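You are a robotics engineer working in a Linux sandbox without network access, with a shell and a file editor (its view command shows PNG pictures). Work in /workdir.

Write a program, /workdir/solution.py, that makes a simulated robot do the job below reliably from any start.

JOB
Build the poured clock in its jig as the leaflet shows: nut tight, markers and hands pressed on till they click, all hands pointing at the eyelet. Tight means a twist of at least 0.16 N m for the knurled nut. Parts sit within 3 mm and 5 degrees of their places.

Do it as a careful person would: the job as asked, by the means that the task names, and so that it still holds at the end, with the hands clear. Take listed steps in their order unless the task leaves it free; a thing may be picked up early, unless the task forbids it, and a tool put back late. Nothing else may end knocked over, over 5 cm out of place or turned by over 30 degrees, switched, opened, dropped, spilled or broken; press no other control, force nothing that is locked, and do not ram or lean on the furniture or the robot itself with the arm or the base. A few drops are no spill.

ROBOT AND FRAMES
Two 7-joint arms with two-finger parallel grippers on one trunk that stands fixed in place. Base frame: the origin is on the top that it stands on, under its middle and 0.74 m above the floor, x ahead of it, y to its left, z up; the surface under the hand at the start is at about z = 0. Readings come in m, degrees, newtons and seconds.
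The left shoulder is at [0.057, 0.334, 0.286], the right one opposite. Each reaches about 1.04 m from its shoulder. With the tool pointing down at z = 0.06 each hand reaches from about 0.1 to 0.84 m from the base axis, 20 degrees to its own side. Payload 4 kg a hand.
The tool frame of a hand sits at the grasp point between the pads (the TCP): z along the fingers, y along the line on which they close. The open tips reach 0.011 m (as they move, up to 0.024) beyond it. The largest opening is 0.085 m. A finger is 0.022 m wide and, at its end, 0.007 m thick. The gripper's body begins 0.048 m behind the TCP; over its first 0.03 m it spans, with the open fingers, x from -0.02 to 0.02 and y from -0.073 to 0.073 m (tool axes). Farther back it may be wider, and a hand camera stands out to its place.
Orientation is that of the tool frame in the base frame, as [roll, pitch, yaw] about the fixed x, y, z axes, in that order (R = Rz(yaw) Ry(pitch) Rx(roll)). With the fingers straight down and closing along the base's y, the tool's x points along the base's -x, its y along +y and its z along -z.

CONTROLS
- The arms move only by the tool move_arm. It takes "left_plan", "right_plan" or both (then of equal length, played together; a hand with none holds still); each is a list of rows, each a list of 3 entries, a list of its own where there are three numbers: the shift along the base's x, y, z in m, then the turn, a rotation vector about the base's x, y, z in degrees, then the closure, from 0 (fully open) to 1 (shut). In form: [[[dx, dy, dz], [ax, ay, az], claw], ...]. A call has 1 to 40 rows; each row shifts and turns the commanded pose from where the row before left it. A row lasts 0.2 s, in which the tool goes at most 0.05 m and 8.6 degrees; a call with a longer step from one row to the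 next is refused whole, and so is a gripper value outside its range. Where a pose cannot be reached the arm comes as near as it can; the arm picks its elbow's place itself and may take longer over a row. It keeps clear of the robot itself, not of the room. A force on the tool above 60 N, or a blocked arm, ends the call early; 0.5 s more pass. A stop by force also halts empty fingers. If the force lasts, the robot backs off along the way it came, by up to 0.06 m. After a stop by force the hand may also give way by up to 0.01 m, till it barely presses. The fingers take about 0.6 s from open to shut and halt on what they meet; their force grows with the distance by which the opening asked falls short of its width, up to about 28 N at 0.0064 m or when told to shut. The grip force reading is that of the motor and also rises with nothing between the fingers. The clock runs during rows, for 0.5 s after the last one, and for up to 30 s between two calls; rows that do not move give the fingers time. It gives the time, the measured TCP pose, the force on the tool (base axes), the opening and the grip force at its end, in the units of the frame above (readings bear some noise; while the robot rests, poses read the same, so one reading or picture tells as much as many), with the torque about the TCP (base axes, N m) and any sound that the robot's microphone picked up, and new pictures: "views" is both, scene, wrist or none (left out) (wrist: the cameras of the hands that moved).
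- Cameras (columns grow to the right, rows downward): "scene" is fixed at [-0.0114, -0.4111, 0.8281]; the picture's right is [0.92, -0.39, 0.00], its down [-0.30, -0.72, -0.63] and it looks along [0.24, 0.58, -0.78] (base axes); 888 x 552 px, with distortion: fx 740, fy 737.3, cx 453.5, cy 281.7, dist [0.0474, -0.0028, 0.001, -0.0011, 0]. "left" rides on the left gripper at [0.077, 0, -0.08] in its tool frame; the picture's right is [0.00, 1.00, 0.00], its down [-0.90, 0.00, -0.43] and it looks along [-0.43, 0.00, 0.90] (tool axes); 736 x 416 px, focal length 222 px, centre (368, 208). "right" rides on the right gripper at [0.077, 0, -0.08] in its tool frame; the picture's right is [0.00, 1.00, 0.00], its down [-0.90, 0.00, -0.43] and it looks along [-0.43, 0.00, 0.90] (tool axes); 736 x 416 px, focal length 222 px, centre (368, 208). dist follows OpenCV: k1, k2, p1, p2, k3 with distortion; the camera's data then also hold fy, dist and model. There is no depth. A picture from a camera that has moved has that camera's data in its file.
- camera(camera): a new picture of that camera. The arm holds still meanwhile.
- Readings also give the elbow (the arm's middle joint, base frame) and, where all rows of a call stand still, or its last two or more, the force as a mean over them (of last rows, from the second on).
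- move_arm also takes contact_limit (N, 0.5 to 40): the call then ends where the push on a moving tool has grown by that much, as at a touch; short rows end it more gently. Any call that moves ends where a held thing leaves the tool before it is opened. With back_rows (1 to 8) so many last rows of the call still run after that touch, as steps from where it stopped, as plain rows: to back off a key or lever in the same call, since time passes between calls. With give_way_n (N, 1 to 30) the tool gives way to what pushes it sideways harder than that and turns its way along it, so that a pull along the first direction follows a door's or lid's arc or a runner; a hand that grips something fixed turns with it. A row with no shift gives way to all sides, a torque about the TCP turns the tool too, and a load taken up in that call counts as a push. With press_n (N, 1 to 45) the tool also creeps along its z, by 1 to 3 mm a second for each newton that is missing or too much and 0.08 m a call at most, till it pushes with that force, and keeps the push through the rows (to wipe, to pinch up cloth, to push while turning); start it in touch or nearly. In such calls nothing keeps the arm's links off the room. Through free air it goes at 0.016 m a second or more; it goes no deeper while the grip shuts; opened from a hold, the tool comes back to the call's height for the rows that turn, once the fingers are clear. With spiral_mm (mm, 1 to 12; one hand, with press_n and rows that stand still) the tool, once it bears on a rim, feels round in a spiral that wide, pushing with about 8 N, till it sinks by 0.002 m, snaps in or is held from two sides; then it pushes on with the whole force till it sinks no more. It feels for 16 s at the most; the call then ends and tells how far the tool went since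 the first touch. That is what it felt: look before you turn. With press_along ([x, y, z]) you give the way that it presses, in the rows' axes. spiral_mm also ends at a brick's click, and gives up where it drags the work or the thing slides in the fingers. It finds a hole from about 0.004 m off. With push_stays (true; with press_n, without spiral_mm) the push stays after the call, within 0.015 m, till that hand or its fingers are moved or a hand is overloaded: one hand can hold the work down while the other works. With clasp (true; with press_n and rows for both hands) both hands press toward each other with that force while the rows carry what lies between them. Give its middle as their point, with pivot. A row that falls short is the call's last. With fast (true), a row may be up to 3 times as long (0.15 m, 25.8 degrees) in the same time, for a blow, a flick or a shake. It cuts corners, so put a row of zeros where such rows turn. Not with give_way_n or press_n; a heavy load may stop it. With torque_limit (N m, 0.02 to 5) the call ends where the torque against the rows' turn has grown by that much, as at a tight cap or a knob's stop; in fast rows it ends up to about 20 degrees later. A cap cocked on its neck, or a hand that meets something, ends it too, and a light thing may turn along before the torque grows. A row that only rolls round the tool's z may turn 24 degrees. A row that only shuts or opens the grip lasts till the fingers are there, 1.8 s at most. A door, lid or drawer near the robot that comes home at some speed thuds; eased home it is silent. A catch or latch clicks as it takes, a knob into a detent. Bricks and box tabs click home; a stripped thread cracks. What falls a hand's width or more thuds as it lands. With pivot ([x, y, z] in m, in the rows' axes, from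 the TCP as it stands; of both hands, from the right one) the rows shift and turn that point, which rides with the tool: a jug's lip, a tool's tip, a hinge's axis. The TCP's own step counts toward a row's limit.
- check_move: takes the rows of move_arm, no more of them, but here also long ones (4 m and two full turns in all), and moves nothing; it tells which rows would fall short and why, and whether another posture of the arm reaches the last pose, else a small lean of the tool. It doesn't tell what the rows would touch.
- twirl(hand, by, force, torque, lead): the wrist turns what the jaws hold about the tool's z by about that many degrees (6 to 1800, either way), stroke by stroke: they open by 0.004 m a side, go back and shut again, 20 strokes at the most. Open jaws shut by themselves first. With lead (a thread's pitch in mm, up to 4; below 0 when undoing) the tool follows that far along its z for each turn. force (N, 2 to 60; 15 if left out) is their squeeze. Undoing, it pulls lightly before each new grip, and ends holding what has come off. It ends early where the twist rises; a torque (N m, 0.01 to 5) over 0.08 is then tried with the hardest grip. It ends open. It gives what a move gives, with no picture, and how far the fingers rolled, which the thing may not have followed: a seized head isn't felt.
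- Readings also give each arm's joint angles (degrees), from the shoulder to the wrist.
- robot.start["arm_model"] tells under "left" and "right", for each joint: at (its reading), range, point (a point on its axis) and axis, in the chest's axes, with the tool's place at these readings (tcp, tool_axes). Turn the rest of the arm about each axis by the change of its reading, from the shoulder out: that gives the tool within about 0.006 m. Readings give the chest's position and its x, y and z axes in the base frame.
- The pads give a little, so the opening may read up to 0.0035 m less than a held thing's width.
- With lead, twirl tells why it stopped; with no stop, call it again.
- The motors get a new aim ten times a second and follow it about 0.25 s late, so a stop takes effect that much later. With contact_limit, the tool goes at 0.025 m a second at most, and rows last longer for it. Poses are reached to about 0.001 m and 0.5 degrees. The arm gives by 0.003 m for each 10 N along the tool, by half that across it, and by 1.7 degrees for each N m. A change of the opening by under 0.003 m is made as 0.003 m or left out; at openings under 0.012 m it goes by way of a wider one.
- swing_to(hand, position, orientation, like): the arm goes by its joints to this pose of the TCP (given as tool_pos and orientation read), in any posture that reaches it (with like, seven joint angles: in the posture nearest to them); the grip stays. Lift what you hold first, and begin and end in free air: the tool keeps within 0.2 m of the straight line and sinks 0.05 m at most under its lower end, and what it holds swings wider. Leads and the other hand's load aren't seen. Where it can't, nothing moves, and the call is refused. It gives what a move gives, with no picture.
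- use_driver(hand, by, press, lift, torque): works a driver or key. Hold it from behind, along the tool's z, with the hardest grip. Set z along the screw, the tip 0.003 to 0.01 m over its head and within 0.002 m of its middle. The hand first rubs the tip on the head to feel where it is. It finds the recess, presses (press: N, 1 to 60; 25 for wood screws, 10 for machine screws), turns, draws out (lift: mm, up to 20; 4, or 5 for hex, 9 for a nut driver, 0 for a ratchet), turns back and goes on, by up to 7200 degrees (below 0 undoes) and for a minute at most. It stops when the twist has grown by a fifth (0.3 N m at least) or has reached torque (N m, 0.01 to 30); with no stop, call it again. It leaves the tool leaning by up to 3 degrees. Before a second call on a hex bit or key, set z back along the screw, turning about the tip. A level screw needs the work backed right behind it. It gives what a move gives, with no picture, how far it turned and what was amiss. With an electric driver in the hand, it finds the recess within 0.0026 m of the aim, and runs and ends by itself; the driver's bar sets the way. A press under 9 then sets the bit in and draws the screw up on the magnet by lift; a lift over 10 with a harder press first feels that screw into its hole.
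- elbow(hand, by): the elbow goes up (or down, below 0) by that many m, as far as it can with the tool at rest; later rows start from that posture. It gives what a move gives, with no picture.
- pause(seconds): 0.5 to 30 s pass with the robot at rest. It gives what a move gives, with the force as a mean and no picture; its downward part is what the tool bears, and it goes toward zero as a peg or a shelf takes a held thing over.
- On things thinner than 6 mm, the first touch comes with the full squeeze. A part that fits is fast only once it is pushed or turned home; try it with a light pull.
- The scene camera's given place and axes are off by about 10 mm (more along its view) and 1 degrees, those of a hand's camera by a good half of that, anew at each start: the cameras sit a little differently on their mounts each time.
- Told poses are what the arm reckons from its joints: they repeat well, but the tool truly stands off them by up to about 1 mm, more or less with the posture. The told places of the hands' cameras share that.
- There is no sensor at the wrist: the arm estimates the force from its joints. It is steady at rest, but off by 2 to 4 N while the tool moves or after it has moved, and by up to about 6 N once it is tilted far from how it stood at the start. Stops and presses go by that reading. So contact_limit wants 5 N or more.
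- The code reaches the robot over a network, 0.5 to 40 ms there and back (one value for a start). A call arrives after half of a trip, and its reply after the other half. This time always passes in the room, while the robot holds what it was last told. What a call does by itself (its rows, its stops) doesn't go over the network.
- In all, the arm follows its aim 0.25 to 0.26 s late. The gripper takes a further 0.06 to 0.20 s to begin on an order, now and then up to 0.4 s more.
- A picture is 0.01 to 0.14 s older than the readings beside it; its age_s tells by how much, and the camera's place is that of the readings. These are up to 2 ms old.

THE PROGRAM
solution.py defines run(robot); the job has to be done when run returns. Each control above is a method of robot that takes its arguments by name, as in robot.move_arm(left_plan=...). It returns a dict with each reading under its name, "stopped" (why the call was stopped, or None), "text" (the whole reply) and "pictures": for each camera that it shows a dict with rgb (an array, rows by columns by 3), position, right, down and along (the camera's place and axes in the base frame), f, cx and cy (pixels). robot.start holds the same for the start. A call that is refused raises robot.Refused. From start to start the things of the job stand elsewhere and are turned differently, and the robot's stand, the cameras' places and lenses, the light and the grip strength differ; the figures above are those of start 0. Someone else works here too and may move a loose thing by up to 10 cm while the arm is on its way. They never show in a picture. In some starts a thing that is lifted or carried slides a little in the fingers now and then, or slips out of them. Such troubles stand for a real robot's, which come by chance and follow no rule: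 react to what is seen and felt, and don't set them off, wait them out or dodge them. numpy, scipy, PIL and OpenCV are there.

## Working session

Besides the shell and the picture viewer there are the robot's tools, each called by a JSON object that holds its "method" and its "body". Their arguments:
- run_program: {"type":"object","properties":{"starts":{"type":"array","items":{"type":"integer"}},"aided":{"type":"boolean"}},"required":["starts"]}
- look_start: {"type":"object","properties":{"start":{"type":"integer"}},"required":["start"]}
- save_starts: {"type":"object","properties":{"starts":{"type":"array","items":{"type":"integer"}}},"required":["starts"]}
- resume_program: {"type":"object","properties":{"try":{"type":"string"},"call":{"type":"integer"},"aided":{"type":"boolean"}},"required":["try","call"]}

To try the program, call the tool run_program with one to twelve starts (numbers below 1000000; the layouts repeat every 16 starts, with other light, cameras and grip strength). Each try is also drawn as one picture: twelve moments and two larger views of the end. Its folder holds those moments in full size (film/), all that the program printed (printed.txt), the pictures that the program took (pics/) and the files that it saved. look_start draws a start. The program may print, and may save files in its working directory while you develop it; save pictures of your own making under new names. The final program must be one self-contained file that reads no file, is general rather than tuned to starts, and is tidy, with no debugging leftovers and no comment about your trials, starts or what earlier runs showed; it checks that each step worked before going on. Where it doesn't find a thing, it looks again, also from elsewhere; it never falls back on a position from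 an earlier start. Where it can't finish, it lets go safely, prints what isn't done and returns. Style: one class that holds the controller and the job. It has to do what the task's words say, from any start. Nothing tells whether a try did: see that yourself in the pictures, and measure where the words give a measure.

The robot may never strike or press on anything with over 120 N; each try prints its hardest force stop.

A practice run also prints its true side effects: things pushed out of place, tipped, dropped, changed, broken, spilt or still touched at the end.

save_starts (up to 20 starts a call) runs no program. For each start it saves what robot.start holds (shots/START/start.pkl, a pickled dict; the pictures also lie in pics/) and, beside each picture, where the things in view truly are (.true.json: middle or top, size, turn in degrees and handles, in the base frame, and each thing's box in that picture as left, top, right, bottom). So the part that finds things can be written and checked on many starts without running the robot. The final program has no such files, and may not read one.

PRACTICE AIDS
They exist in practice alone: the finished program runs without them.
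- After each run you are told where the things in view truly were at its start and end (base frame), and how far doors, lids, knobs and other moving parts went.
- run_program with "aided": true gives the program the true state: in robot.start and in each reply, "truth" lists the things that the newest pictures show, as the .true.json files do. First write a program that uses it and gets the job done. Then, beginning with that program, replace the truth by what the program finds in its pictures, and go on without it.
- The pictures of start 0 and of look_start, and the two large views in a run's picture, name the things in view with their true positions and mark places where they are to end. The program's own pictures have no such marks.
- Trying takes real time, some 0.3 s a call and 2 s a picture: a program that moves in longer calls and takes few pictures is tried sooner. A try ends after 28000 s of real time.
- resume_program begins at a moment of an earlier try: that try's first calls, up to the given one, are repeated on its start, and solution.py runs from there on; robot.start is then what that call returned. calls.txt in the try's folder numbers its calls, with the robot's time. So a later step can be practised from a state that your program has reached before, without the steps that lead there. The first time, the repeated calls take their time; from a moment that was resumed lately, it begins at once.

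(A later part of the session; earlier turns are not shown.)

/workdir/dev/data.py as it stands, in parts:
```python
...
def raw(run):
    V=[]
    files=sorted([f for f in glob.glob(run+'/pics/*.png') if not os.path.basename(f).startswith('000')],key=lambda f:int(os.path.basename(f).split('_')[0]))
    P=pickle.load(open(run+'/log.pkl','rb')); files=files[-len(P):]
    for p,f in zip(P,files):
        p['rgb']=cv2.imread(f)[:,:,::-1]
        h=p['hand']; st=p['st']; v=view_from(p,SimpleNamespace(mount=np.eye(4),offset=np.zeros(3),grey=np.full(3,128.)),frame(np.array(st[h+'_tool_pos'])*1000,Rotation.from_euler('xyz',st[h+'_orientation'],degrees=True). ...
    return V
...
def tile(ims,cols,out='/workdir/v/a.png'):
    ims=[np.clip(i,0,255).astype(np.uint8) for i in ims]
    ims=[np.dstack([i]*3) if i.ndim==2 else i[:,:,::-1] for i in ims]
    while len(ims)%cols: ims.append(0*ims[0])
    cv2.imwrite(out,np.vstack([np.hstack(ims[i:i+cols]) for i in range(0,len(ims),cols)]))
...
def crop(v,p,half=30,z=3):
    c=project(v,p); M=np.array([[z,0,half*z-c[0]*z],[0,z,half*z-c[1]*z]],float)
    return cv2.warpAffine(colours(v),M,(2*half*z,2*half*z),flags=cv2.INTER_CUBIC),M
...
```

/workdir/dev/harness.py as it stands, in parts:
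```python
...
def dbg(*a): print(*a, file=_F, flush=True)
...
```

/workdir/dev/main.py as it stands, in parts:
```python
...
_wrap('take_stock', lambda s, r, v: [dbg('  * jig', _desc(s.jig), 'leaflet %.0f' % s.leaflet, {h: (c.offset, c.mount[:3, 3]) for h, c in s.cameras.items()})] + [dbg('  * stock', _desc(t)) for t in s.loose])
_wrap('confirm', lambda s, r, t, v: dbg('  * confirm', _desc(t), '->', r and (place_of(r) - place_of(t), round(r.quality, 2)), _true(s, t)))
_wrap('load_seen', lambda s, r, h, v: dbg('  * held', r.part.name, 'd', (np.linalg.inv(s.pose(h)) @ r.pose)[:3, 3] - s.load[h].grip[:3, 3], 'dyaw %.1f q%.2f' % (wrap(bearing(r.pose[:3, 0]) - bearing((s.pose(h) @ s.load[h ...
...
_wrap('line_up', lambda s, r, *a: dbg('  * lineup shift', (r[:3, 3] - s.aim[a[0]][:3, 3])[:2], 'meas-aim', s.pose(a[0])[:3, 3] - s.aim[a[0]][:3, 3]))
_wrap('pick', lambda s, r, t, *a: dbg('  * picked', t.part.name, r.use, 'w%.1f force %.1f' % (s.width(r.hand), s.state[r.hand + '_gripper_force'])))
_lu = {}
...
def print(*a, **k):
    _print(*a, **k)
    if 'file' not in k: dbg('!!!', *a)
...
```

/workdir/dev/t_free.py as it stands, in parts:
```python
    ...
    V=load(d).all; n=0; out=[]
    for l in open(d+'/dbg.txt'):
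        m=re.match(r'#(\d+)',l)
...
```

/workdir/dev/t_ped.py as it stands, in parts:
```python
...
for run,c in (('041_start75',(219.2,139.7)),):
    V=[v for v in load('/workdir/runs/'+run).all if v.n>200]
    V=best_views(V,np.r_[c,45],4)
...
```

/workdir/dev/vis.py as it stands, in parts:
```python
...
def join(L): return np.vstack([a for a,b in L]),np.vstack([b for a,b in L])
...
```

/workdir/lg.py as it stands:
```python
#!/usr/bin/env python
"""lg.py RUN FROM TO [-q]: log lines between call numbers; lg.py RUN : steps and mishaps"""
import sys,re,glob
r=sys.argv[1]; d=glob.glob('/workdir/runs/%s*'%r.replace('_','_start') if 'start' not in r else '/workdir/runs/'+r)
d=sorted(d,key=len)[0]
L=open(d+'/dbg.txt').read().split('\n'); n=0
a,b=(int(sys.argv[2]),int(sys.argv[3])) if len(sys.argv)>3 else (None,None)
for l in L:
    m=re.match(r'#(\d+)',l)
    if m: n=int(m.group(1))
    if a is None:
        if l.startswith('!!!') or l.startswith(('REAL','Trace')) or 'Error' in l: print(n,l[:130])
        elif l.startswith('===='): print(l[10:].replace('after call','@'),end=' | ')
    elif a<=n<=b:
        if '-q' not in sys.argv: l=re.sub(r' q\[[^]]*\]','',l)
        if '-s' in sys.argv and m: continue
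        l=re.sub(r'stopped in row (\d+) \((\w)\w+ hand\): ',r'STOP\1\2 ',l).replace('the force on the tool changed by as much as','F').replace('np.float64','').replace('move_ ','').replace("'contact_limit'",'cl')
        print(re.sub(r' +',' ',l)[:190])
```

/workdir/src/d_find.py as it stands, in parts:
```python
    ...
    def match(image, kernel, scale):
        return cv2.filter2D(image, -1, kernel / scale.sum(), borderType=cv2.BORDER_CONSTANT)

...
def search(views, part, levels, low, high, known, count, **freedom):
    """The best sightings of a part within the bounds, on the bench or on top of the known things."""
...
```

```bash
cd /workdir && cat > gl.py <<'E'
#!/usr/bin/env python
"""gl.py RUN_START PART: compact story of a part's drops, seeks and grasps"""
import sys,re,glob
d=glob.glob('/workdir/runs/'+sys.argv[1].replace('_','_start'))[0]; part=sys.argv[2]; on=False; n=0; last=''; out=[]
for l in open(d+'/dbg.txt'):
    l=l.rstrip()
    m=re.match(r'#(\d+)',l)
    if m:
        n=int(m.group(1))
        if 'move_' in l: last=l
    if l.startswith('===='): on=part in l
    if not on: continue
    c=lambda s: re.sub(r' +',' ',s).replace('[ ','[').replace(' ]',']').replace(part+' ','').replace('hand ','').replace('washer ','')
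    if 'DROP' in l or '* seek' in l: out.append('\n%d'%n+c(l[3:]))
    elif re.search(r'\* over \w+ (mount|move|pinch|pass)',l): out.append(c(l[8:]))
    elif '* confirm' in l and 'None' in l: out.append(' UNCONFIRMED')
    elif '* picked' in l: out.append(' OK '+l.split()[-3])
    elif l.startswith('!!!'):
        p=re.search(r'[lr] (\[.*?\]) .*?(w\S+)',last)
        out.append(' !!%s @%s %s'%(l.split(': ')[-1].replace('the ','').replace(part,'')[:28],c(p.group(1)),p.group(2)))
print(d[-2:],part,''.join(out))
E
chmod +x gl.py; ./gl.py 043_82 hour; ./gl.py 043_82 minute;  ./gl.py 043_82 second; ./gl.py 043_84 second; ./gl.py 043_86 minute
```

```text
82 hour  left mount [444.2 97.6 38.7] h-183 lean0 cost0.2 OK w16.5
383 DROP jig [282.9 -3.1 65.] !! hand left fingers. @[283.3 -4.3 129.6] w0.0
399 seek [284.1 -3.2 53.] ax[-0. -0. 1.] yaw-100.0 q0.47 TRUE [159. -2. 8.] tilt179 yaw-50.0 left move [280.6 -23. 77.8] h80 lean0 cost4.7 !!fingers missed  hand. @[279.7 -22.3 77.5] w24.0
419 seek [284.4 -3.3 53.] ax[-0. 0. 1.] yaw-77.8 q0.47 TRUE [159. -2. 8.] tilt179 yaw-50.0 left move [290.3 -30.7 77.8] h-258 lean0 cost5.8 !!fingers missed  hand. @[288.2 -31.4 77.2] w24.0
439 seek [284.3 -3.5 53.] ax[-0. -0. 1.] yaw-90.3 q0.50 TRUE [159. -2. 8.] tilt179 yaw-50.0 left move [284.2 -31.6 77.8] h-90 lean0 cost8.2 !!fingers missed  hand. @[283.6 -31.3 76.9] w24.0
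459 seek [284.8 -3.3 53.] ax[-0. -0. 1.] yaw-91.1 q0.47 TRUE [159. -2. 8.] tilt179 yaw-50.0 left mount [284.8 -3.3 77.7] h89 lean0 cost10.5 !!fingers did not get down bes @[284.2 -3.2 87.5] w24.3
548 seek [285.5 -2.5 54.] ax[-0.2 -0.1 1.] yaw-9.1 q0.72 TRUE [159. -2. 8.] tilt179 yaw-50.0 right move [286.4 -5.5 80.8] h-8 lean7 cost0.4 OK w16.8 right mount [440. 200. 24.7] h-30 lean0 cost0.0 OK w16.8
569 DROP here [443. 200.8 39.8] !! hand left fingers. @[442.5 200.7 79.5] w0.0
585 seek [445.1 203.6 -0.] ax[0. -0. 1.] yaw-32.0 q0.73 TRUE [373. -104. 8.] tilt0 yaw-59.0 right mount [445.1 203.6 24.7] h-212 lean0 cost0.1 OK w16.8
82 minute  right mount [442.1 51.6 38.7] h-183 lean0 cost0.0 OK w14.1
609 DROP here [440.4 48.5 53.8] !! hand left fingers. @[440.4 48.7 92.7] w0.0
625 seek [438.1 32.5 14.] ax[-0. -0. 1.] yaw22.4 q0.59 right move [455.8 39.8 38.8] h-158 lean0 cost4.9 UNCONFIRMED
640 seek [439.2 31.8 10.] ax[-0. -0. 1.] yaw22.4 q0.56 right move [456.9 39.1 34.8] h-158 lean0 cost4.9 UNCONFIRMED !!fingers did not get down bes @[457. 38.9 38.1] w22.5
658 seek [439.2 31.8 10.] ax[0. -0. 1.] yaw22.6 q0.58 right move [479. 48.3 34.8] h-157 lean0 cost5.7 UNCONFIRMED
673 seek [437.2 31.8 14.] ax[0. 0. 1.] yaw23.9 q0.48 right mount [437.2 31.8 38.7] h-156 lean0 cost3.3 UNCONFIRMED !!fingers missed  hand. @[437.1 31.7 38.6] w21.9
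693 seek [437.6 25.1 14.] ax[-0. -0. 1.] yaw22.7 q0.47 right move [484.8 44.9 38.8] h-157 lean0 cost5.8 UNCONFIRMED
708 seek [438.4 25.7 14.] ax[-0. 0. 1.] yaw22.8 q0.47 right move [485.5 45.5 38.8] h-157 lean0 cost5.8 UNCONFIRMED !!fingers missed  hand. @[485.4 45.4 38.4] w22.5
801 seek [311.1 -354.1 10.] ax[-0. -0. 1.] yaw59.9 q0.53 right mount [311.1 -354.1 34.7] h-120 lean0 cost1.6 !!fingers did not get down bes @[311. -354.5 39.7] w22.8
819 seek [432. -315.6 10.] ax[-0. 0. 1.] yaw-101.9 q0.48 right mount [432. -315.6 34.7] h78 lean0 cost0.4 !!fingers did not get down bes @[431.9 -315.1 40.] w21.9
837 seek [431.5 -316.8 10.] ax[-0. 0. 1.] yaw-101.8 q0.56 right mount [431.5 -316.8 34.7] h-102 lean0 cost3.7 !!!!! FAILED STEP fingers did  @[431.8 -315.3 40.] w22.5
82 second  right mount [439.5 5.7 38.8] h-183 lean0 cost0.4 UNCONFIRMED
919 seek [440.7 9.2 0.] ax[-0. -0. 1.] yaw6.1 q0.39 right mount [440.7 9.2 24.8] h-174 lean0 cost39.8 !!fingers did not get down bes @[438.2 9.9 44.9] w18.0
937 seek [440.5 9.9 0.] ax[-0. -0. 1.] yaw5.4 q0.58 right mount [440.5 9.9 24.8] h5 lean0 cost43.0 UNCONFIRMED
1013 seek [440.8 8.8 0.] ax[-0. 0. 1.] yaw6.3 q0.41 right mount [440.8 8.8 24.8] h-174 lean0 cost42.8 UNCONFIRMED !!fingers did not get down bes @[440.9 9.5 45.1] w18.3
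1031 seek [440.6 9.3 5.5] ax[0.1 0.1 1.] yaw5.9 q0.66 right move [481.4 13.5 27.2] h6 lean0 cost37.6 !!fingers did not get down bes @[482.9 13.9 41.6] w18.3
1049 seek [440.7 10.2 5.4] ax[0. -0.1 1.] yaw5.9 q0.73 right move [465.7 12.7 29.] h-174 lean0 cost6.4 !!fingers did not get down bes @[464.4 13. 41.7] w18.9
1128 seek [440.9 9.1 0.] ax[-0. -0. 1.] yaw6.5 q0.41 right move [505.6 16.4 24.7] h-174 lean0 cost44.6 UNCONFIRMED
1143 seek [440.9 9.5 3.9] ax[0. 0.1 1.] yaw6.0 q0.70 right move [505.6 16.2 27.1] h6 lean0 cost37.6 !!fingers did not get down bes @[505.9 16.1 30.2] w17.7
1161 seek [440.6 9.6 3.1] ax[0. 0. 1.] yaw6.1 q0.70 right mount [440.7 9.6 27.9] h-174 lean0 cost39.8 !!fingers did not get down bes @[439.2 10.5 45.] w18.3
1179 seek [442. 9.1 3.3] ax[0.1 0.1 1.] yaw6.2 q0.69 right mount [442. 9.2 28.1] h6 lean0 cost42.6 !!!!! FAILED STEP fingers did  @[443.3 10. 44.9] w18.3 !!!!! The clock is built. @[443.5 9.2 94.7] w18.3
84 second  left mount [438.3 12.4 38.8] h-183 lean0 cost0.0 OK w11.9
555 DROP here [434.9 15.8 53.8] !! hand left fingers. @[434.7 15.2 93.9] w0.0
571 seek [425.7 18.8 5.7] ax[0.1 0. 1.] yaw4.0 q0.76 left move [442.8 20. 29.4] h4 lean0 cost4.6 !!fingers did not get down bes @[442.7 18.2 38.] w17.8
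589 seek [426.1 18.2 5.8] ax[0. 0.1 1.] yaw4.3 q0.72 left move [467. 21.3 28.4] h-176 lean0 cost5.4 !!fingers did not get down bes @[466.8 20.7 41.9] w18.5
607 seek [425.8 19.8 4.6] ax[0.1 -0.1 1.] yaw3.6 q0.69 left mount [425.8 19.8 29.3] h4 lean0 cost26.8 !!fingers did not get down bes @[427.6 18.4 38.3] w17.5
625 seek [425.8 19. 5.5] ax[0. 0. 1.] yaw3.5 q0.74 left move [490.7 23.1 27.5] h4 lean0 cost6.3 !!fingers did not get down bes @[491.5 22.3 30.3] w17.8
643 seek [425.8 19. 4.6] ax[0.1 0. 1.] yaw4.0 q0.71 left move [450.9 20.8 27.9] h4 lean0 cost7.8 !!fingers did not get down bes @[450.6 19.6 38.1] w18.5
661 seek [424.2 18.9 0.] ax[0. 0. 1.] yaw88.6 q0.63 left mount [424.2 18.9 24.8] h-91 lean0 cost34.5 !!!!! FAILED STEP fingers did  @[425. 15.6 38.3] w18.5 !!!!! The clock is built. @[425.4 15.8 88.8] w18.5
86 minute  left mount [432.7 -166.9 38.7] h-183 lean0 cost0.1 OK w14.1 !!a place is out of reach. @[432.8 -167.3 53.6] w14.1 left mount [420. 80. 24.7] h-180 lean0 cost0.0 OK w14.1
587 DROP jig [327.2 -285.4 65.] !! hand left fingers. @[325. -285.1 128.9] w0.0
674 seek [421.8 -560.8 10.] ax[-0. -0. 1.] yaw84.9 q0.43 right mount [421.8 -560.8 34.7] h-95 lean0 cost0.1 !!fingers did not get down bes @[422.7 -560. 39.9] w22.8
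692 seek [308.8 -554. 10.] ax[-0. -0. 1.] yaw60.1 q0.48 right mount [308.8 -554. 34.7] h60 lean0 cost0.4 !!fingers did not get down bes @[309.7 -552.6 39.9] w22.8
710 seek [308.3 -554.9 10.] ax[-0. -0. 1.] yaw59.7 q0.52 right mount [308.3 -554.9 34.7] h-120 lean0 cost3.3 !!fingers did not get down bes @[308.7 -554. 39.9] w22.5
728 seek [429.4 -519. 10.] ax[0. -0. 1.] yaw-102.2 q0.44 right mount [429.4 -519. 34.7] h78 lean0 cost0.3 !!fingers did not get down bes @[429.8 -515.9 39.8] w22.8
746 seek [422.4 -557.8 10.] ax[0. 0. 1.] yaw85.1 q0.47 right mount [422.4 -557.8 34.7] h-95 lean0 cost3.3 !!!!! FAILED STEP fingers did  @[422.8 -561.1 39.9] w22.8
```

```bash
cd /workdir && cat > dev/t_nat.py <<'E'
import glob,re,sys
for d in sorted(glob.glob('/workdir/runs/0*_start*')):
    if int(d.split('/')[-1][:3])<24: continue
    try: L=open(d+'/dbg.txt').read().split('\n')
    except: continue
    picks=0; out=[]; forced=False; since=0; part=''; pz=None
    for l in L:
        if '* picked' in l: picks+=1; since=0; forced=False; part=' '.join(l.split()[2:5])
        if 'DROP' in l: forced=True
        if l.startswith('#') and 'move_' in l: since+=1
        if 'held thing left the tool' in l and not forced:
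            m=re.search(r't(\d+) move_ [lr] \[(.*?)\]',l); r=re.search(r'row (\d+)',l)
            out.append('pick%d %s mv%d row%s t%s z%.0f'%(picks,part,since,r.group(1),m.group(1),float(m.group(2).split()[2])))
    if out: print(d.split('/')[-1],'(%d)'%picks,' | '.join(out))
E
python dev/t_nat.py
```

```text
024_start0 (0) pick0  mv213 row8 t444 z137 | pick0  mv291 row4 t573 z137
025_start0 (0) pick0  mv504 row9 t953 z137
025_start2 (0) pick0  mv36 row12 t150 z193 | pick0  mv53 row18 t192 z200
029_start34 (20) pick1 small marker pass mv1 row11 t151 z93
031_start42 (24) pick1 small marker mount mv1 row11 t159 z71
031_start47 (1) pick1 movement mount w56.0 mv1 row5 t162 z134
031_start52 (2) pick2 movement mount w56.0 mv1 row8 t182 z134
035_start37 (8) pick6 movement mount w56.2 mv1 row1 t391 z42
035_start38 (5) pick4 movement mount w56.2 mv1 row16 t309 z86
035_start40 (4) pick3 movement mount w56.0 mv1 row6 t256 z86
036_start47 (22) pick8 large marker move mv2 row1 t592 z125 | pick11 small marker mount mv12 row3 t879 z46
036_start52 (23) pick4 movement mount w56.4 mv1 row6 t393 z84 | pick7 steel washer mount mv10 row3 t533 z56
036_start53 (21) pick2 small marker mount mv1 row7 t186 z64
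037_start69 (12) pick6 rubber washer mount mv17 row3 t326 z70 | pick11 nut mount w22.6 mv1 row12 t485 z77
040_start61 (0) pick0  mv17 row4 t340 z34
041_start72 (17) pick6 steel washer pinch mv1 row12 t373 z75 | pick8 large marker mount mv1 row9 t463 z58
041_start73 (20) pick6 steel washer pinch mv3 row13 t343 z81
041_start76 (10) pick7 small marker move mv1 row6 t700 z56
041_start78 (21) pick14 small marker pass mv1 row11 t628 z48
041_start79 (22) pick5 steel washer pinch mv1 row8 t326 z85
041_start81 (18) pick4 steel washer mount mv2 row4 t317 z56
042_start80 (0) pick0  mv5 row3 t318 z89 | pick0  mv13 row4 t327 z90 | pick0  mv21 row4 t336 z90 | pick0  mv29 row4 t345 z91 | pick0  mv37 row4 t359 z91 | pick0  mv45 row4 t368 z92 | pick0  mv206 row4 t558 z82
043_start83 (19) pick6 steel washer pinch mv1 row6 t294 z120
043_start86 (18) pick4 steel washer mount mv24 row3 t307 z90 | pick4 steel washer mount mv35 row3 t331 z90 | pick4 steel washer mount mv46 row3 t355 z92
043_start89 (12) pick10 second hand mount mv1 row1 t4285 z57
043_start91 (21) pick9 hour hand mount mv1 row1 t674 z59
```

```bash
cd /workdir; for s in 61 62 63 64 65 66 68 69 70 71; do ./gl.py 037_$s rubber | sed 's/TRUE/T/g; s/fingers //g' | cut -c1-330; done
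```

```text
61 rubber  left mount [446.5 -131.9 38.1] h-1 lean0 cost0.2 OK w27.2
124 DROP table [380. 220. 35.] !! washer left fingers. @[380.2 222.3 97.3] w0.0
140 seek [380. 221.4 -0.] ax[-0. -0. 1.] yaw0.0 q0.71 T [380. 222. 2.] tilt0 yaw-59.0 left mount [380. 221.4 23.9] h-1 lean0 cost0.6 !!missed  washer. @[380.7 222.5 26.8] w35.5 left mount [379.7 221.5 23.9] h19 lean0 cost3.0 OK w28.3
157 DROP jig [319.7 63.5 58.] !! washer left fingers. @[319.8 64.9 120.9] w0.0
173 seek [307.9 55.9 10.] ax[-0. 0. 1.] yaw0.0 q0.69 T [308. 57. 14.] tilt180 yaw-95.0 left mount [307.9 55.9 33.9] h-241 lean0 cost10.7 !!!!! FAILED STEP did  @[307.8 57.6 64.1] w35.5
62 rubber  left mount [433.3 -199.2 38.1] h-181 lean0 cost0.0 OK w27.0
197 DROP jig [264.3 -110.2 30.] !! washer left fingers. @[265.6 -110.8 91.1] w0.0
213 seek [264. -110.4 10.] ax[-0. -0. 1.] yaw0.0 q0.66 T [433. -200. 18.] tilt0 yaw-91.0 left mount [264. -110.4 33.9] h19 lean0 cost12.7 !!did not get down bes @[265.1 -112.5 52.] w35.0 left mount [264.8 -110.5 33.9] h-21 lean0 cost14.1 !!did not get down bes @[264.3 -111.5 52.3] w35.0 left mount [264.3 -110.3 33.9] h19 lean0 c
63 rubber  left mount [392.3 -88.3 38.1] h-14 lean0 cost0.3 OK w26.6
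123 DROP here [392.7 -83.2 53.2] !! washer left fingers. @[392.8 -83.9 92.8] w0.0
139 seek [394.5 -77.8 16.] ax[0. 0. 1.] yaw0.0 q0.42 T [393. -79. 17.] tilt34 yaw-103.0 left mount [394.5 -77.8 38.1] h-194 lean0 cost0.3 !!missed  washer. @[394.7 -78.1 38.] w35.5 left mount [394.7 -77. 38.1] h-194 lean0 cost4.0 !!missed  washer. @[396.1 -74.1 38.4] w35.5 left mount [395.7 -73.4 38.1] h-194 lean0 cost6.8 !!!!! 
64 rubber  left mount [428.7 -65.2 38.1] h-203 lean0 cost0.5 OK w26.7
119 DROP table [400. 310. 35.] !! washer left fingers. @[399.3 309.1 97.4] w0.0
135 seek [393.8 309.5 0.] ax[0. 0. 1.] yaw-0.0 q0.79 T [394. 310. 2.] tilt0 yaw-141.0 left mount [393.8 309.5 23.9] h-23 lean0 cost0.5 OK w29.3
144 DROP jig [332.3 95.6 84.] !! washer left fingers. @[332.2 96.9 148.6] w0.0
250 seek [-31.4 -105.3 41.6] ax[-0.6 -0.6 -0.5] yaw-133.4 q0.35 T [329. 102. 56.] tilt57 yaw-74.0 right move [-42.6 -117.2 50.2] h47 lean58 cost2.2 UNCONFIRMED !!a  washer was not found. @[293.5 -297.8 169.8] w85.3 !!!!! FAILED STEP a  washer wa @[293.9 -298.3 169.5] w85.3
65 rubber  left mount [409.3 -210.6 38.1] h28 lean0 cost0.1 OK w26.8
123 DROP jig [296.5 -52.4 76.5] !! washer left fingers. @[295.1 -51.4 138.] w0.0
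139 seek [294.8 -51. 44.1] ax[-0. 0. 1.] yaw-124.7 q0.46 T [295. -51. 46.] tilt0 yaw-59.0 left mount [294.7 -51. 68.1] h-172 lean0 cost0.2 OK w29.3
147 DROP here [294.7 -48. 83.1] !! washer left fingers. @[294.3 -47.6 123.] w0.0
163 seek [293.6 -48.1 44.] ax[-0.1 -0. 1.] yaw-150.8 q0.45 T [294. -48. 46.] tilt0 yaw-59.0 left mount [293.6 -48.1 68.] h8 lean0 cost0.0 OK w29.3
66 rubber  left mount [447.1 -118.9 38.1] h-157 lean0 cost0.1 OK w26.8
131 DROP here [452.3 -116.5 53.4] !! washer left fingers. @[452. -117.5 92.3] w0.0
147 seek [452.8 -118. 16.] ax[0. 0. 1.] yaw-0.0 q0.69 T [453. -118. 18.] tilt0 yaw-67.0 left mount [452.8 -118. 38.1] h23 lean0 cost0.0 OK w26.8
156 DROP table [410. 140. 35.] !! washer left fingers. @[408.4 138.7 96.9] w0.0
172 seek [406.6 141.9 -0.] ax[-0. -0. 1.] yaw-0.0 q0.72 T [406. 142. 2.] tilt0 yaw-37.0 left mount [406.6 141.9 23.9] h-177 lean0 cost0.6 OK w27.3
68 rubber  left mount [473.3 -75.6 38.1] h-184 lean0 cost0.0 OK w26.9
132 DROP jig [344. 8.3 58.] !! washer left fingers. @[344.4 8.5 120.3] w0.0
148 seek [303.3 -20.3 25.2] ax[0.7 -0.7 0.3] yaw132.3 q0.50 T [305. -21. 26.] tilt74 yaw-168.0 left move [308.3 -25.4 48.5] h-227 lean14 cost4.0 OK w29.1 left move [400.7 -140. 25.7] h-180 lean0 cost-0.3 !!missed  washer. @[400.9 -140.4 25.5] w35.5 left move [398.8 -140.5 32.1] h-180 lean15 cost2.0 !!missed  washer. @[397.5 -141
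69 rubber  left mount [414.5 -184.4 38.1] h-165 lean0 cost0.0 OK w26.9
150 DROP here [416.1 -184.3 53.3] !! washer left fingers. @[416.3 -184.7 93.] w0.0
166 seek [414.7 -183.5 16.] ax[0. 0. 1.] yaw0.0 q0.73 T [415. -184. 18.] tilt0 yaw-75.0 left mount [414.7 -183.5 38.1] h15 lean0 cost0.0 OK w26.9
175 DROP table [410. 80. 35.] !! washer left fingers. @[409.5 79.2 95.5] w0.0
191 seek [408.1 83.4 -0.] ax[-0. -0. 1.] yaw-0.0 q0.73 T [408. 83. 2.] tilt0 yaw-44.0 left mount [408.1 83.4 23.9] h-125 lean0 cost0.2 OK w28.1
70 rubber  right mount [390.7 -347.1 38.1] h33 lean0 cost1.4 OK w27.1
124 DROP table [380. 170. 35.] !! washer left fingers. @[377.9 172.5 97.6] w0.0
140 seek [383.8 171. -0.] ax[0. -0. 1.] yaw0.0 q0.68 T [383. 171. 2.] tilt0 yaw-83.0 right mount [383.8 171. 23.9] h-227 lean0 cost0.1 OK w28.1
149 DROP jig [317.7 -181.2 84.] !! washer left fingers. @[319.5 -180.3 148.1] w0.0
266 seek [436.1 531.2 0.] ax[0. -0. 1.] yaw-0.0 q0.32 T [316. -185. 55.] tilt50 yaw-42.0 left mount [436.1 531.2 23.9] h-267 lean0 cost26.4 UNCONFIRMED
366 seek [409.1 -505.6 11.8] ax[0.1 -0. -1.] yaw13.1 q0.33 T [316. -185. 55.] tilt50 yaw-42.0 right move [419.5 -502.4 31.4] h-167 lean27 cost7.5 UNCONFIRMED
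466 seek [412.7 -528.3 10.] ax[0. 0. 1.] yaw-0.0 q0.34 T [316. -185. 55.] tilt50 yaw-42.0 right mount [412.7 -528.3 33.9] h33 lean0 cost0.2 UNCONFIRMED
554 seek [406.2 -506.4 10.2] ax[0.1 -0. -1.] yaw26.4 q0.31 T [316. -185. 55.] tilt50 yaw-42.0 right move [415.5 -500.2 29.6] h-154 lean28 cost7.1 UNCONFIRMED !!a  washer was not found. @[293.8 -298. 170.9] w85.1
732 seek [435.2 530.3 0.] ax[-0. 0. 1.] yaw-0.0 q0.32 T [316. -185. 55.] tilt50 yaw-42.0 left mount [435.2 530.3 23.9] h-87 lean0 cost25.7 UNCONFIRMED
848 seek [412.3 -527.8 10.] ax[0. 0. 1.] yaw0.0 q0.36 T [316. -185. 55.] tilt50 yaw-42.0 right mount [412.3 -527.8 33.9] h33 lean0 cost0.2 UNCONFIRMED !!!!! FAILED STEP a  washer wa @[293.4 -298.1 170.4] w84.9
71 rubber  left mount [455.5 -162.4 38.1] h2 lean0 cost0.2 OK w27.3
133 DROP jig [282.9 -4.5 56.1] !! washer left fingers. @[283.5 -2.8 117.2] w0.0
149 seek [264.3 0.8 10.] ax[0. 0. 1.] yaw0.0 q0.57 T [263. 0. 14.] tilt180 yaw-128.0 left mount [264.3 0.8 33.9] h-178 lean0 cost14.1 !!did not get down bes @[263.4 1. 69.7] w35.1 left mount [264.6 0.9 33.9] h-178 lean0 cost17.9 !!did not get down bes @[262.6 0.9 69.8] w35.1 left mount [264.2 1.3 33.9] h-178 lean0 cost21.3 !!!!!
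```

```bash
cd /workdir && grep -h "\* jig" runs/037_start61/dbg.txt runs/037_start71/dbg.txt runs/037_start62/dbg.txt | cut -c1-80; cat > dev/t_trough.py <<'E'
import sys
exec(open('/workdir/dev/data.py').read())
ims=[]
for run,n,p in (('037_start61',173,(308,57,14)),('037_start71',149,(263,0,14)),('037_start62',213,(264,-110,10))):
    V=[v for v in raw('/workdir/runs/'+run) if v.n<=n][-4:]
    for v in V: ims.append(crop(v,np.array(p,float),50,3)[0])
tile(ims,4)
E
python dev/t_trough.py
```

```text
  * jig jig [315.2  -0.5   0. ] ax[0. 0. 1.] yaw-0.0 q0.38 leaflet 553 {'left': 
  * jig jig [316.4   1.4   0. ] ax[-0.  0.  1.] yaw-0.2 q0.75 leaflet 549 {'left
  * jig jig [265.2 -49.6   0. ] ax[-0.  0.  1.] yaw-0.0 q0.84 leaflet 497 {'left
```

View /workdir/v/a.png

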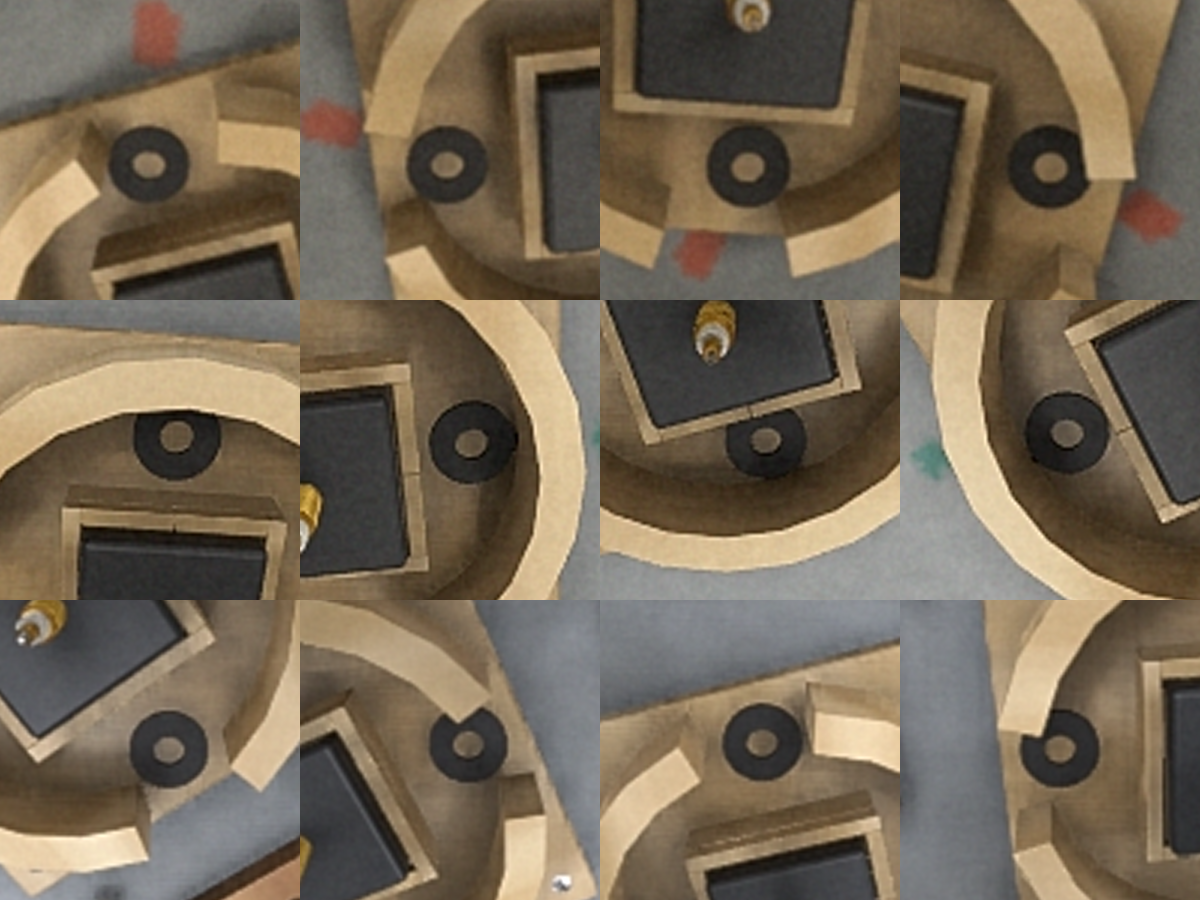

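```bash
cd /workdir && for s in 83 85 86 89 91; do ./gl.py 043_$s steel | sed 's/TRUE/T/g; s/fingers //g' | cut -c1-260; done; for s in 85 88; do ./gl.py 043_$s rubber | sed 's/TRUE/T/g; s/fingers //g' | cut -c1-260; done
```

```text
83 steel  left mount [469.7 -219.4 36.9] h-178 lean0 cost0.4 OK w22.7
173 DROP jig [368.6 -98. 65.] !! washer left fingers. @[366. -97. 125.3] w0.0
189 seek [367.3 -97.8 53.] ax[-0. -0. 1.] yaw0.0 q0.84 T [367. -97. 54.] tilt0 yaw-88.0 left pinch [372. -93.9 78.6] h40 lean38 cost0.3 OK w23.2
198 DROP here [370.4 -93.4 91.2] !! washer left fingers. @[370.9 -92.8 131.2] w0.0
214 seek [366.5 -97.8 53.] ax[0. 0. 1.] yaw0.0 q0.83 T [366. -97. 54.] tilt0 yaw-91.0 left pinch [361.9 -101.6 78.6] h-140 lean38 cost0.3 OK w23.2 !! washer left fingers. @[311.4 -53.2 120.1] w18.7
332 seek [433.4 -371.5 -0.] ax[0. -0. 1.] yaw0.0 q0.49 T [316. -49. 54.] tilt0 yaw-90.0 right pinch [428.7 -375.4 25.6] h-140 lean38 cost14.7 UNCONFIRMED
347 seek [430.9 -403.9 10.] ax[0. 0. 1.] yaw0.0 q0.41 T [316. -49. 54.] tilt0 yaw-90.0 right pinch [431.9 -397.9 35.6] h80 lean38 cost0.5 !!did not get down bes @[434.2 -395. 41.] w31.5
462 seek [407.3 -531.8 -0.] ax[-0. 0. 1.] yaw0.0 q0.40 T [316. -49. 54.] tilt0 yaw-90.0 right pinch [404.3 -537.1 25.6] h-120 lean38 cost34.2 UNCONFIRMED
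574 seek [407. -530.9 -0.] ax[-0. -0. 1.] yaw-0.0 q0.38 T [316. -49. 54.] tilt0 yaw-90.0 right pinch [404. -536.2 25.6] h-120 lean38 cost34.1 UNCONFIRMED !!did not get down bes @[399. -543.5 39.1] w31.5
689 seek [430. -409.6 14.] ax[0. 0. 1.] yaw-0.0 q0.42 T [316. -49. 54.] tilt0 yaw-90.0 right pinch [427. -404.3 39.6] h-240 lean38 cost0.9 UNCONFIRMED
805 seek [405. -591.4 10.] ax[0. 0. 1.] yaw-0.0 q0.39 T [316. -49. 54.] tilt0 yaw-90.0 right pinch [402. -596.6 35.6] h-120 lean38 cost0.6 UNCONFIRMED
905 seek [433.8 -373.2 -0.] ax[0. 0. 1.] yaw0.0 q0.40 T [316. -49. 54.] tilt0 yaw-90.0 right pinch [429.2 -377.1 25.6] h-140 lean38 cost15.3 UNCONFIRMED
1017 seek [413.6 -555.9 14.] ax[0. -0. 1.] yaw-0.0 q0.41 T [316. -49. 54.] tilt0 yaw-90.0 right pinch [407.6 -555.9 39.6] h-180 lean38 cost0.6 UNCONFIRMED
1129 seek [407.8 -533.7 0.] ax[-0. -0. 1.] yaw-0.0 q0.45 T [316. -49. 54.] tilt0 yaw-90.0 !!a  washer is not where it wa @[127.5 -132.2 140.4] w85.3 right pinch [406.7 -527.8 25.6] h-260 lean38 cost34.2 UNCONFIRMED
1244 seek [430.6 -409.8 16.] ax[0. 0. 1.] yaw-0.0 q0.41 T [316. -49. 54.] tilt0 yaw-90.0 right mount [430.6 -409.8 36.9] h2 lean0 cost0.4 UNCONFIRMED
1360 seek [413.6 -555.4 14.] ax[-0. -0. 1.] yaw-0.0 q0.37 T [316. -49. 54.] tilt0 yaw-90.0 right pinch [407.5 -555.4 39.6] h-180 lean38 cost0.6 UNCONFIRMED
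1472 seek [412.2 -552.1 16.] ax[0. -0. 1.] yaw0.0 q0.37 T [316. -49. 54.] tilt0 yaw-90.0 right mount [412.2 -552.1 36.9] h-178 lean0 cost0.4 UNCONFIRMED !!!!! FAILED STEP miss @[412.1 -551.9 38.6] w32.0
85 steel  left mount [427.2 -235.8 36.9] h-166 lean0 cost0.1 OK w22.8
579 DROP table [250. 230. 35.] !! washer left fingers. @[253. 228.2 94.8] w0.0
595 seek [251.7 231.7 -0.] ax[0. -0. 1.] yaw0.0 q0.88 T [252. 232. 1.] tilt0 yaw-107.0 left pinch [250.6 225.8 25.6] h-100 lean38 cost0.7 OK w23.3
605 DROP jig [355.8 -96.2 65.] !! washer left fingers. @[349.2 -97.6 130.1] w0.0
621 seek [356.6 -97.3 53.] ax[-0. -0. 1.] yaw-0.0 q0.74 T [357. -97. 54.] tilt0 yaw-164.0 left pinch [361.2 -93.4 78.6] h40 lean38 cost0.3 !!missed  washer. @[361.2 -95.1 79.5] w31.2
642 seek [358.3 -97.6 53.] ax[0. 0. 1.] yaw0.0 q0.74 T [359. -97. 54.] tilt0 yaw-167.0 left pinch [351. -91.5 77.5] h-220 lean46 cost0.4 OK w23.3 !! washer does not go on. @[299.5 -48.6 76.9] w19.9 !!a  washer was not found. @[294.2 -297.4 170.6] w85.2
810 seek [95. -452.4 -0.] ax[-0. 0. 1.] yaw-0.0 q0.31 T [315. -51. 54.] tilt0 yaw-128.0 right pinch [92. -457.6 25.6] h-120 lean38 cost0.8 UNCONFIRMED !!a  washer was not found. @[293.9 -298.4 170.6] w85.2 !!!!! FAILED STEP a  washer wa @[293.4 -297.4 169.9] w
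86 steel  right mount [416.9 -389.2 36.9] h33 lean0 cost0.5 OK w22.8 !! washer left fingers. @[286.2 -191.5 86.1] w1.5
196 seek [297.4 -201.9 53.] ax[-0. -0. 1.] yaw0.0 q0.81 T [298. -202. 54.] tilt0 yaw144.0 right pinch [303. -203.9 78.6] h-20 lean38 cost1.2 !!missed  washer. @[302.4 -203.5 80.1] w31.5
217 seek [296.2 -202.8 53.] ax[-0. 0. 1.] yaw0.0 q0.79 T [297. -204. 54.] tilt0 yaw149.0 right pinch [300.9 -199. 78.6] h40 lean38 cost1.4 !! washer left fingers. @[299.5 -200. 90.3] w19.5
238 seek [295.5 -203.1 53.] ax[0. -0. 1.] yaw-0.0 q0.76 T [296. -204. 54.] tilt0 yaw144.0 right pinch [300.1 -199.2 78.6] h40 lean38 cost1.3 !! washer left fingers. @[299.2 -200.2 89.9] w19.2
259 seek [293.9 -202.4 53.] ax[0. -0. 1.] yaw-0.0 q0.74 T [295. -203. 54.] tilt0 yaw140.0 right pinch [298.5 -198.6 78.6] h40 lean38 cost1.4 !! washer left fingers. @[297.7 -200.3 91.8] w19.2
280 seek [290.9 -200.5 53.] ax[-0. 0. 1.] yaw0.0 q0.77 T [292. -202. 54.] tilt0 yaw137.0 right pinch [295.6 -196.6 78.6] h40 lean38 cost1.3 OK w22.8
289 DROP here [295.4 -200.4 91.2] !! washer left fingers. @[295.4 -201.2 131.2] w0.0
305 seek [290.9 -203.7 53.] ax[0. -0. 1.] yaw0.0 q0.77 T [292. -204. 54.] tilt0 yaw134.0 right pinch [295.5 -199.8 78.6] h40 lean38 cost1.3 OK w23.1
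89 steel  left mount [443.9 -183.9 36.9] h-162 lean0 cost0.2 OK w22.8
174 DROP jig [267.7 26.9 65.] !! washer left fingers. @[270.1 27. 123.8] w0.0
190 seek [268. 27.3 53.] ax[-0. -0. 1.] yaw-0.0 q0.74 T [269. 27. 54.] tilt0 yaw-72.0 left pinch [272.7 31.2 78.6] h40 lean38 cost0.4 !!left arm was stopped on its  @[273.7 30.3 90.] w19.6 left pinch [383. 145.2 25.6] h60 lean38 cost0.5 UNCONFIRMED
220 seek [266.5 27.8 53.] ax[0. 0. 1.] yaw-0.0 q0.76 T [267. 28. 54.] tilt0 yaw-69.0 left pinch [261.9 24. 78.6] h-140 lean38 cost0.5 !! washer left fingers. @[261.1 24.3 90.6] w19.6
241 seek [267.3 28.7 53.] ax[-0. -0. 1.] yaw-0.0 q0.67 T [268. 29. 54.] tilt0 yaw-71.0 left pinch [271.9 32.5 78.6] h40 lean38 cost0.4 !! washer left fingers. @[272.5 32.1 91.2] w19.2
262 seek [267.9 28.8 53.] ax[0. 0. 1.] yaw-0.0 q0.81 T [268. 29. 54.] tilt0 yaw-65.0 left pinch [263.3 24.9 78.6] h-140 lean38 cost0.4 !! washer left fingers. @[263.4 25.3 89.8] w18.8
283 seek [268.9 29. 53.] ax[-0. -0. 1.] yaw0.0 q0.74 T [270. 29. 54.] tilt0 yaw-67.0 left pinch [273.6 32.9 78.6] h40 lean38 cost0.4 !!missed  washer. @[274.2 32.4 80.1] w31.2
304 seek [269.2 28.7 53.] ax[-0. -0. 1.] yaw0.0 q0.75 T [270. 29. 54.] tilt0 yaw-66.0 left pinch [259.6 28.7 77.5] h-180 lean46 cost0.8 !!!!! FAILED STEP  washer left @[259.9 28.5 88.5] w19.6
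91 steel  left mount [422.7 -233.4 36.9] h-168 lean0 cost0.0 OK w23.2
187 DROP table [340. 260. 35.] !! washer left fingers. @[339.8 258.7 95.8] w0.0
203 seek [339.1 259. -0.] ax[0. 0. 1.] yaw-0.0 q0.87 T [340. 259. 1.] tilt0 yaw-105.0 left pinch [340.1 253. 25.6] h-80 lean38 cost0.6 !! washer left fingers. @[340.1 251.9 37.1] w19.6
224 seek [338.2 260.4 -0.] ax[-0. -0. 1.] yaw-0.0 q0.85 T [339. 261. 1.] tilt0 yaw-105.0 left pinch [341.2 265.7 25.6] h60 lean38 cost0.6 !! washer left fingers. @[341.8 265.3 34.3] w18.3
245 seek [337.4 260.7 -0.] ax[-0. 0. 1.] yaw-0.0 q0.85 T [338. 261. 1.] tilt0 yaw-108.0 left pinch [338.4 254.8 25.6] h-80 lean38 cost0.6 !! washer left fingers. @[338.5 253.9 37.5] w16.4
266 seek [336.5 263. -0.] ax[-0. -0. 1.] yaw0.0 q0.84 T [337. 263. 1.] tilt0 yaw-104.0 left pinch [339.5 268.2 25.6] h60 lean38 cost0.6 !!left arm was stopped on its  @[339.9 267.2 37.5] w20.0 left pinch [363. 225.2 25.6] h60 lean38 cost0.5 UNCONFIRMED
296 seek [335.8 263.8 -0.] ax[0. -0. 1.] yaw-0.0 q0.83 T [336. 264. 1.] tilt0 yaw-109.0 left pinch [336.9 257.9 25.6] h-80 lean38 cost0.6 !! washer left fingers. @[337.1 256. 37.4] w19.2
317 seek [334.6 265.7 -0.] ax[-0. -0. 1.] yaw0.0 q0.86 T [335. 266. 1.] tilt0 yaw-106.0 left pinch [337.6 270.9 25.6] h60 lean38 cost0.6 !!!!! FAILED STEP  washer left @[338.1 269.6 38.2] w18.3
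85 rubber  left mount [413.9 -185.3 38.1] h14 lean0 cost0.1 OK w26.9
157 DROP here [414.9 -188.8 53.4] !! washer left fingers. @[416. -189.2 92.9] w0.0
173 seek [416.3 -194.1 15.1] ax[0. -0.4 0.9] yaw0.5 q0.64 T [417. -194. 17.] tilt36 yaw-75.0 left move [398.7 -201.4 34.] h-181 lean34 cost0.9 !!did not get down bes @[396.8 -204.6 40.4] w35.3
191 seek [417.9 -193.7 15.2] ax[0.1 -0.5 0.8] yaw105.7 q0.76 T [419. -194. 17.] tilt36 yaw-75.0 left move [418.3 -195.9 34.] h-255 lean4 cost0.0 !!did not get down bes @[419.4 -196.5 38.5] w36.0
209 seek [417.8 -193.7 15.5] ax[0.1 -0.5 0.8] yaw102.3 q0.76 T [419. -194. 17.] tilt36 yaw-75.0 left move [419. -197.4 32.4] h-257 lean11 cost2.4 !!did not get down bes @[420.2 -196.8 39.8] w35.3
310 seek [318.5 -81. 45.1] ax[-0. 1. 0.3] yaw89.2 q0.88 T [417. -195. 17.] tilt34 yaw-75.0 right move [318.3 -71.5 71.3] h-89 lean30 cost1.0 UNCONFIRMED
422 seek [314.5 -75. 21.9] ax[-0. 1. 0.3] yaw88.5 q0.74 T [417. -195. 17.] tilt34 yaw-75.0 right move [314.1 -70.4 50.1] h-89 lean15 cost33.8 UNCONFIRMED
511 seek [416.9 -194. 14.5] ax[0.1 -0.5 0.8] yaw109.5 q0.74 T [417. -195. 17.] tilt34 yaw-75.0 right move [417.9 -199.7 37.3] h-72 lean34 cost3.5 OK w27.1 right pinch [462.9 54.9 25.4] h-60 lean38 cost0.2 OK w27.1
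88 rubber  left mount [443.1 -119.8 38.1] h20 lean0 cost0.1 OK w26.8
112 DROP here [444.1 -117. 53.3] !! washer left fingers. @[443.9 -116.8 93.4] w0.0
128 seek [443.5 -109.1 14.3] ax[-0.1 0.3 1.] yaw0.5 q0.61 T [443. -109. 17.] tilt33 yaw-76.0 left move [446.9 -103.4 32.2] h-181 lean21 cost0.1 !!did not get down bes @[448.4 -101.6 36.9] w35.6
146 seek [444. -109.6 14.8] ax[-0.1 0.3 1.] yaw0.6 q0.63 T [443. -109. 17.] tilt32 yaw-76.0 left move [450.7 -103.4 36.6] h-1 lean17 cost2.0 OK w28.8 left pinch [462.9 145.1 25.4] h60 lean38 cost0.3 OK w28.0
```

```bash
cd /workdir && cat dev/x27.py; ./lg.py 043_91 203 212 | cut -c1-200;  ./lg.py 043_83 189 197 | cut -c1-200; grep -h "picked movement" runs/043_*/dbg.txt runs/041_start80/dbg.txt | awk '{printf "%s ", $NF}'
```

```text
def resumed(robot, src, n):
    d = _pk.load(open('/workdir/runs/%s/state%s.pkl' % (src, n), 'rb'))
    parts = {(p.name, len(p.solids)): p for p in globals().values() if isinstance(p, SimpleNamespace) and hasattr(p, 'solids')}
    b = ClockBuilder.__new__(ClockBuilder); b.__dict__.update(d); b.robot = robot; b.mishaps = (RuntimeError, ValueError, robot.Refused)
    for t in b.loose + b.built + [b.jig, b.anchor]: t.part = parts[t.part.name, len(t.part.solids)]
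    b.state = robot.start; b.aim = {h: b.pose(h) for h in HANDS}
    return b
def dev_main(robot):
    b = resumed(robot, '041_start80', 5); h = 'left'
    b.opening[h] = 31.6; pose = frame([285.8, 73, 53])
    home = np.array([275.0, 62, 53])
    for lean in (-20, -30, -38, -46):
        out = []
        for inset, squeeze, press in ((-1.5, 4, 2.5), (0, 4, 2.5), (1.5, 4, 2.5), (0, 2.8, 2.5), (0, 7, 2.5), (0, 4, 5), (0, 4, 0.8)):
            g = grip_pose(pose[:3, 3], 40, STEEL.width, lean, inset)
            b.opening[h] = 31.6
            b.move(h, shifted(g, 45 * UP))
            pose = identify([b.look(h)], STEEL, [pose], 7.5).pose
            g = grip_pose(pose[:3, 3], 40, STEEL.width, lean, inset)
            b.move(h, shifted(g, 5 * UP), 10); b.move(h, shifted(g, -press * UP), 2)
            b.set_grip(h, STEEL.width - squeeze); w = b.width(h)
            b.move(h, shifted(g, 15 * UP), 5); w2 = b.width(h); f = b.state[h + '_gripper_force']
            out.append('%s,%s,%s:%.1f>%.1f%s' % (inset, squeeze, press, w, w2, ' OK' if f > 3 and w2 > 22 else ''))
            b.move(h, shifted(g, 1 * UP + np.clip(home - pose[:3, 3], -3, 3)), 4); b.set_grip(h, 32); b.move(h, shifted(g, 30 * UP))
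        _print(lean, ' | '.join(out))
#203 cam l
 * seek steel washer [339.1 259. -0. ] ax[0. 0. 1.] yaw-0.0 q0.87 TRUE [340. 259. 1.] tilt0 yaw-105.0
#205 t282 l [346.2 216.2 72.3] [-180 -38 100] w31.6 F[ 2.5 -0.3 1.4] 
 * over left pinch [340.1 253. 25.6] h-80 lean38 cost0.6
#206 cam l
 * confirm steel washer [339.1 259. -0. ] ax[0. 0. 1.] yaw-0.0 q0.87 -> (array([-0.1, 0.2, 0. ]), (0.78)) TRUE [340. 259. 1.] tilt0 yaw-105.0
#207 t284 l [342.3 239.6 42.3] [-180 -38 100] w31.6 F[ 1.4 -0.4 1.1] {cl: 10} 
#208 t286 l [339.6 252.1 25.6] [-180 -38 100] w31.6 F[ 0.5 -1. 1.3] {cl: 6} 
#209 t287 l [340.4 251.9 25.3] [180 -38 100] w31.2 F[ 0.9 -0.5 6. ] 
#210 t288 l [341. 251.4 25.7] [180 -38 100] w22.8 F[ 2. -1.1 8.4] 
#211 t289 l [340.1 251.9 37.1] [-180 -38 100] w19.6 F[ 0.9 -0.1 -0.3] ['STOP3l the held thing left the tool; the commanded pose is now the measured one']
!!! Trying again: the steel washer left the fingers.
#212 t290 l [345.4 221.4 77.1] [180 -38 100] w19.6 F[2.2 0.2 0.9] 
#189 cam l
 * seek steel washer [367.3 -97.8 53. ] ax[-0. -0. 1.] yaw0.0 q0.84 TRUE [367. -97. 54.] tilt0 yaw-88.0
#191 t260 l [401.5 -69. 126. ] [ 180 -38 -140] w31.5 F[-0.4 1.1 -1.8] 
 * over left pinch [372. -93.9 78.6] h40 lean38 cost0.3
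#192 cam l
 * confirm steel washer [367.3 -97.8 53. ] ax[-0. -0. 1.] yaw0.0 q0.84 -> (array([-0.2, 0.1, 0. ]), (0.84)) TRUE [367. -97. 54.] tilt0 yaw-88.0
#193 t262 l [383.2 -84. 96. ] [ 180 -38 -140] w31.5 F[-0.2 0.6 -2.1] {cl: 10} 
#194 t264 l [372.9 -93.5 78.8] [ 180 -38 -140] w31.5 F[ 0.7 2.3 -0.8] {cl: 6} 
#195 t264 l [372.9 -93.6 77.6] [ 180 -38 -140] w31.5 F[0.5 2.6 1.5] 
#196 t265 l [373.3 -93.6 78.1] [-180 -38 -140] w23.2 F[1. 2.6 3.3] 
#197 t266 l [373.2 -93. 91.3] [ 180 -38 -140] w23.2 F[ 0. 2.6 -0.8] 
 * picked steel washer pinch w23.2 force 14.3
31.5 38.8 32.8 45.2 31.0 42.8 27.6 37.1 23.9 24.9 36.7 
```

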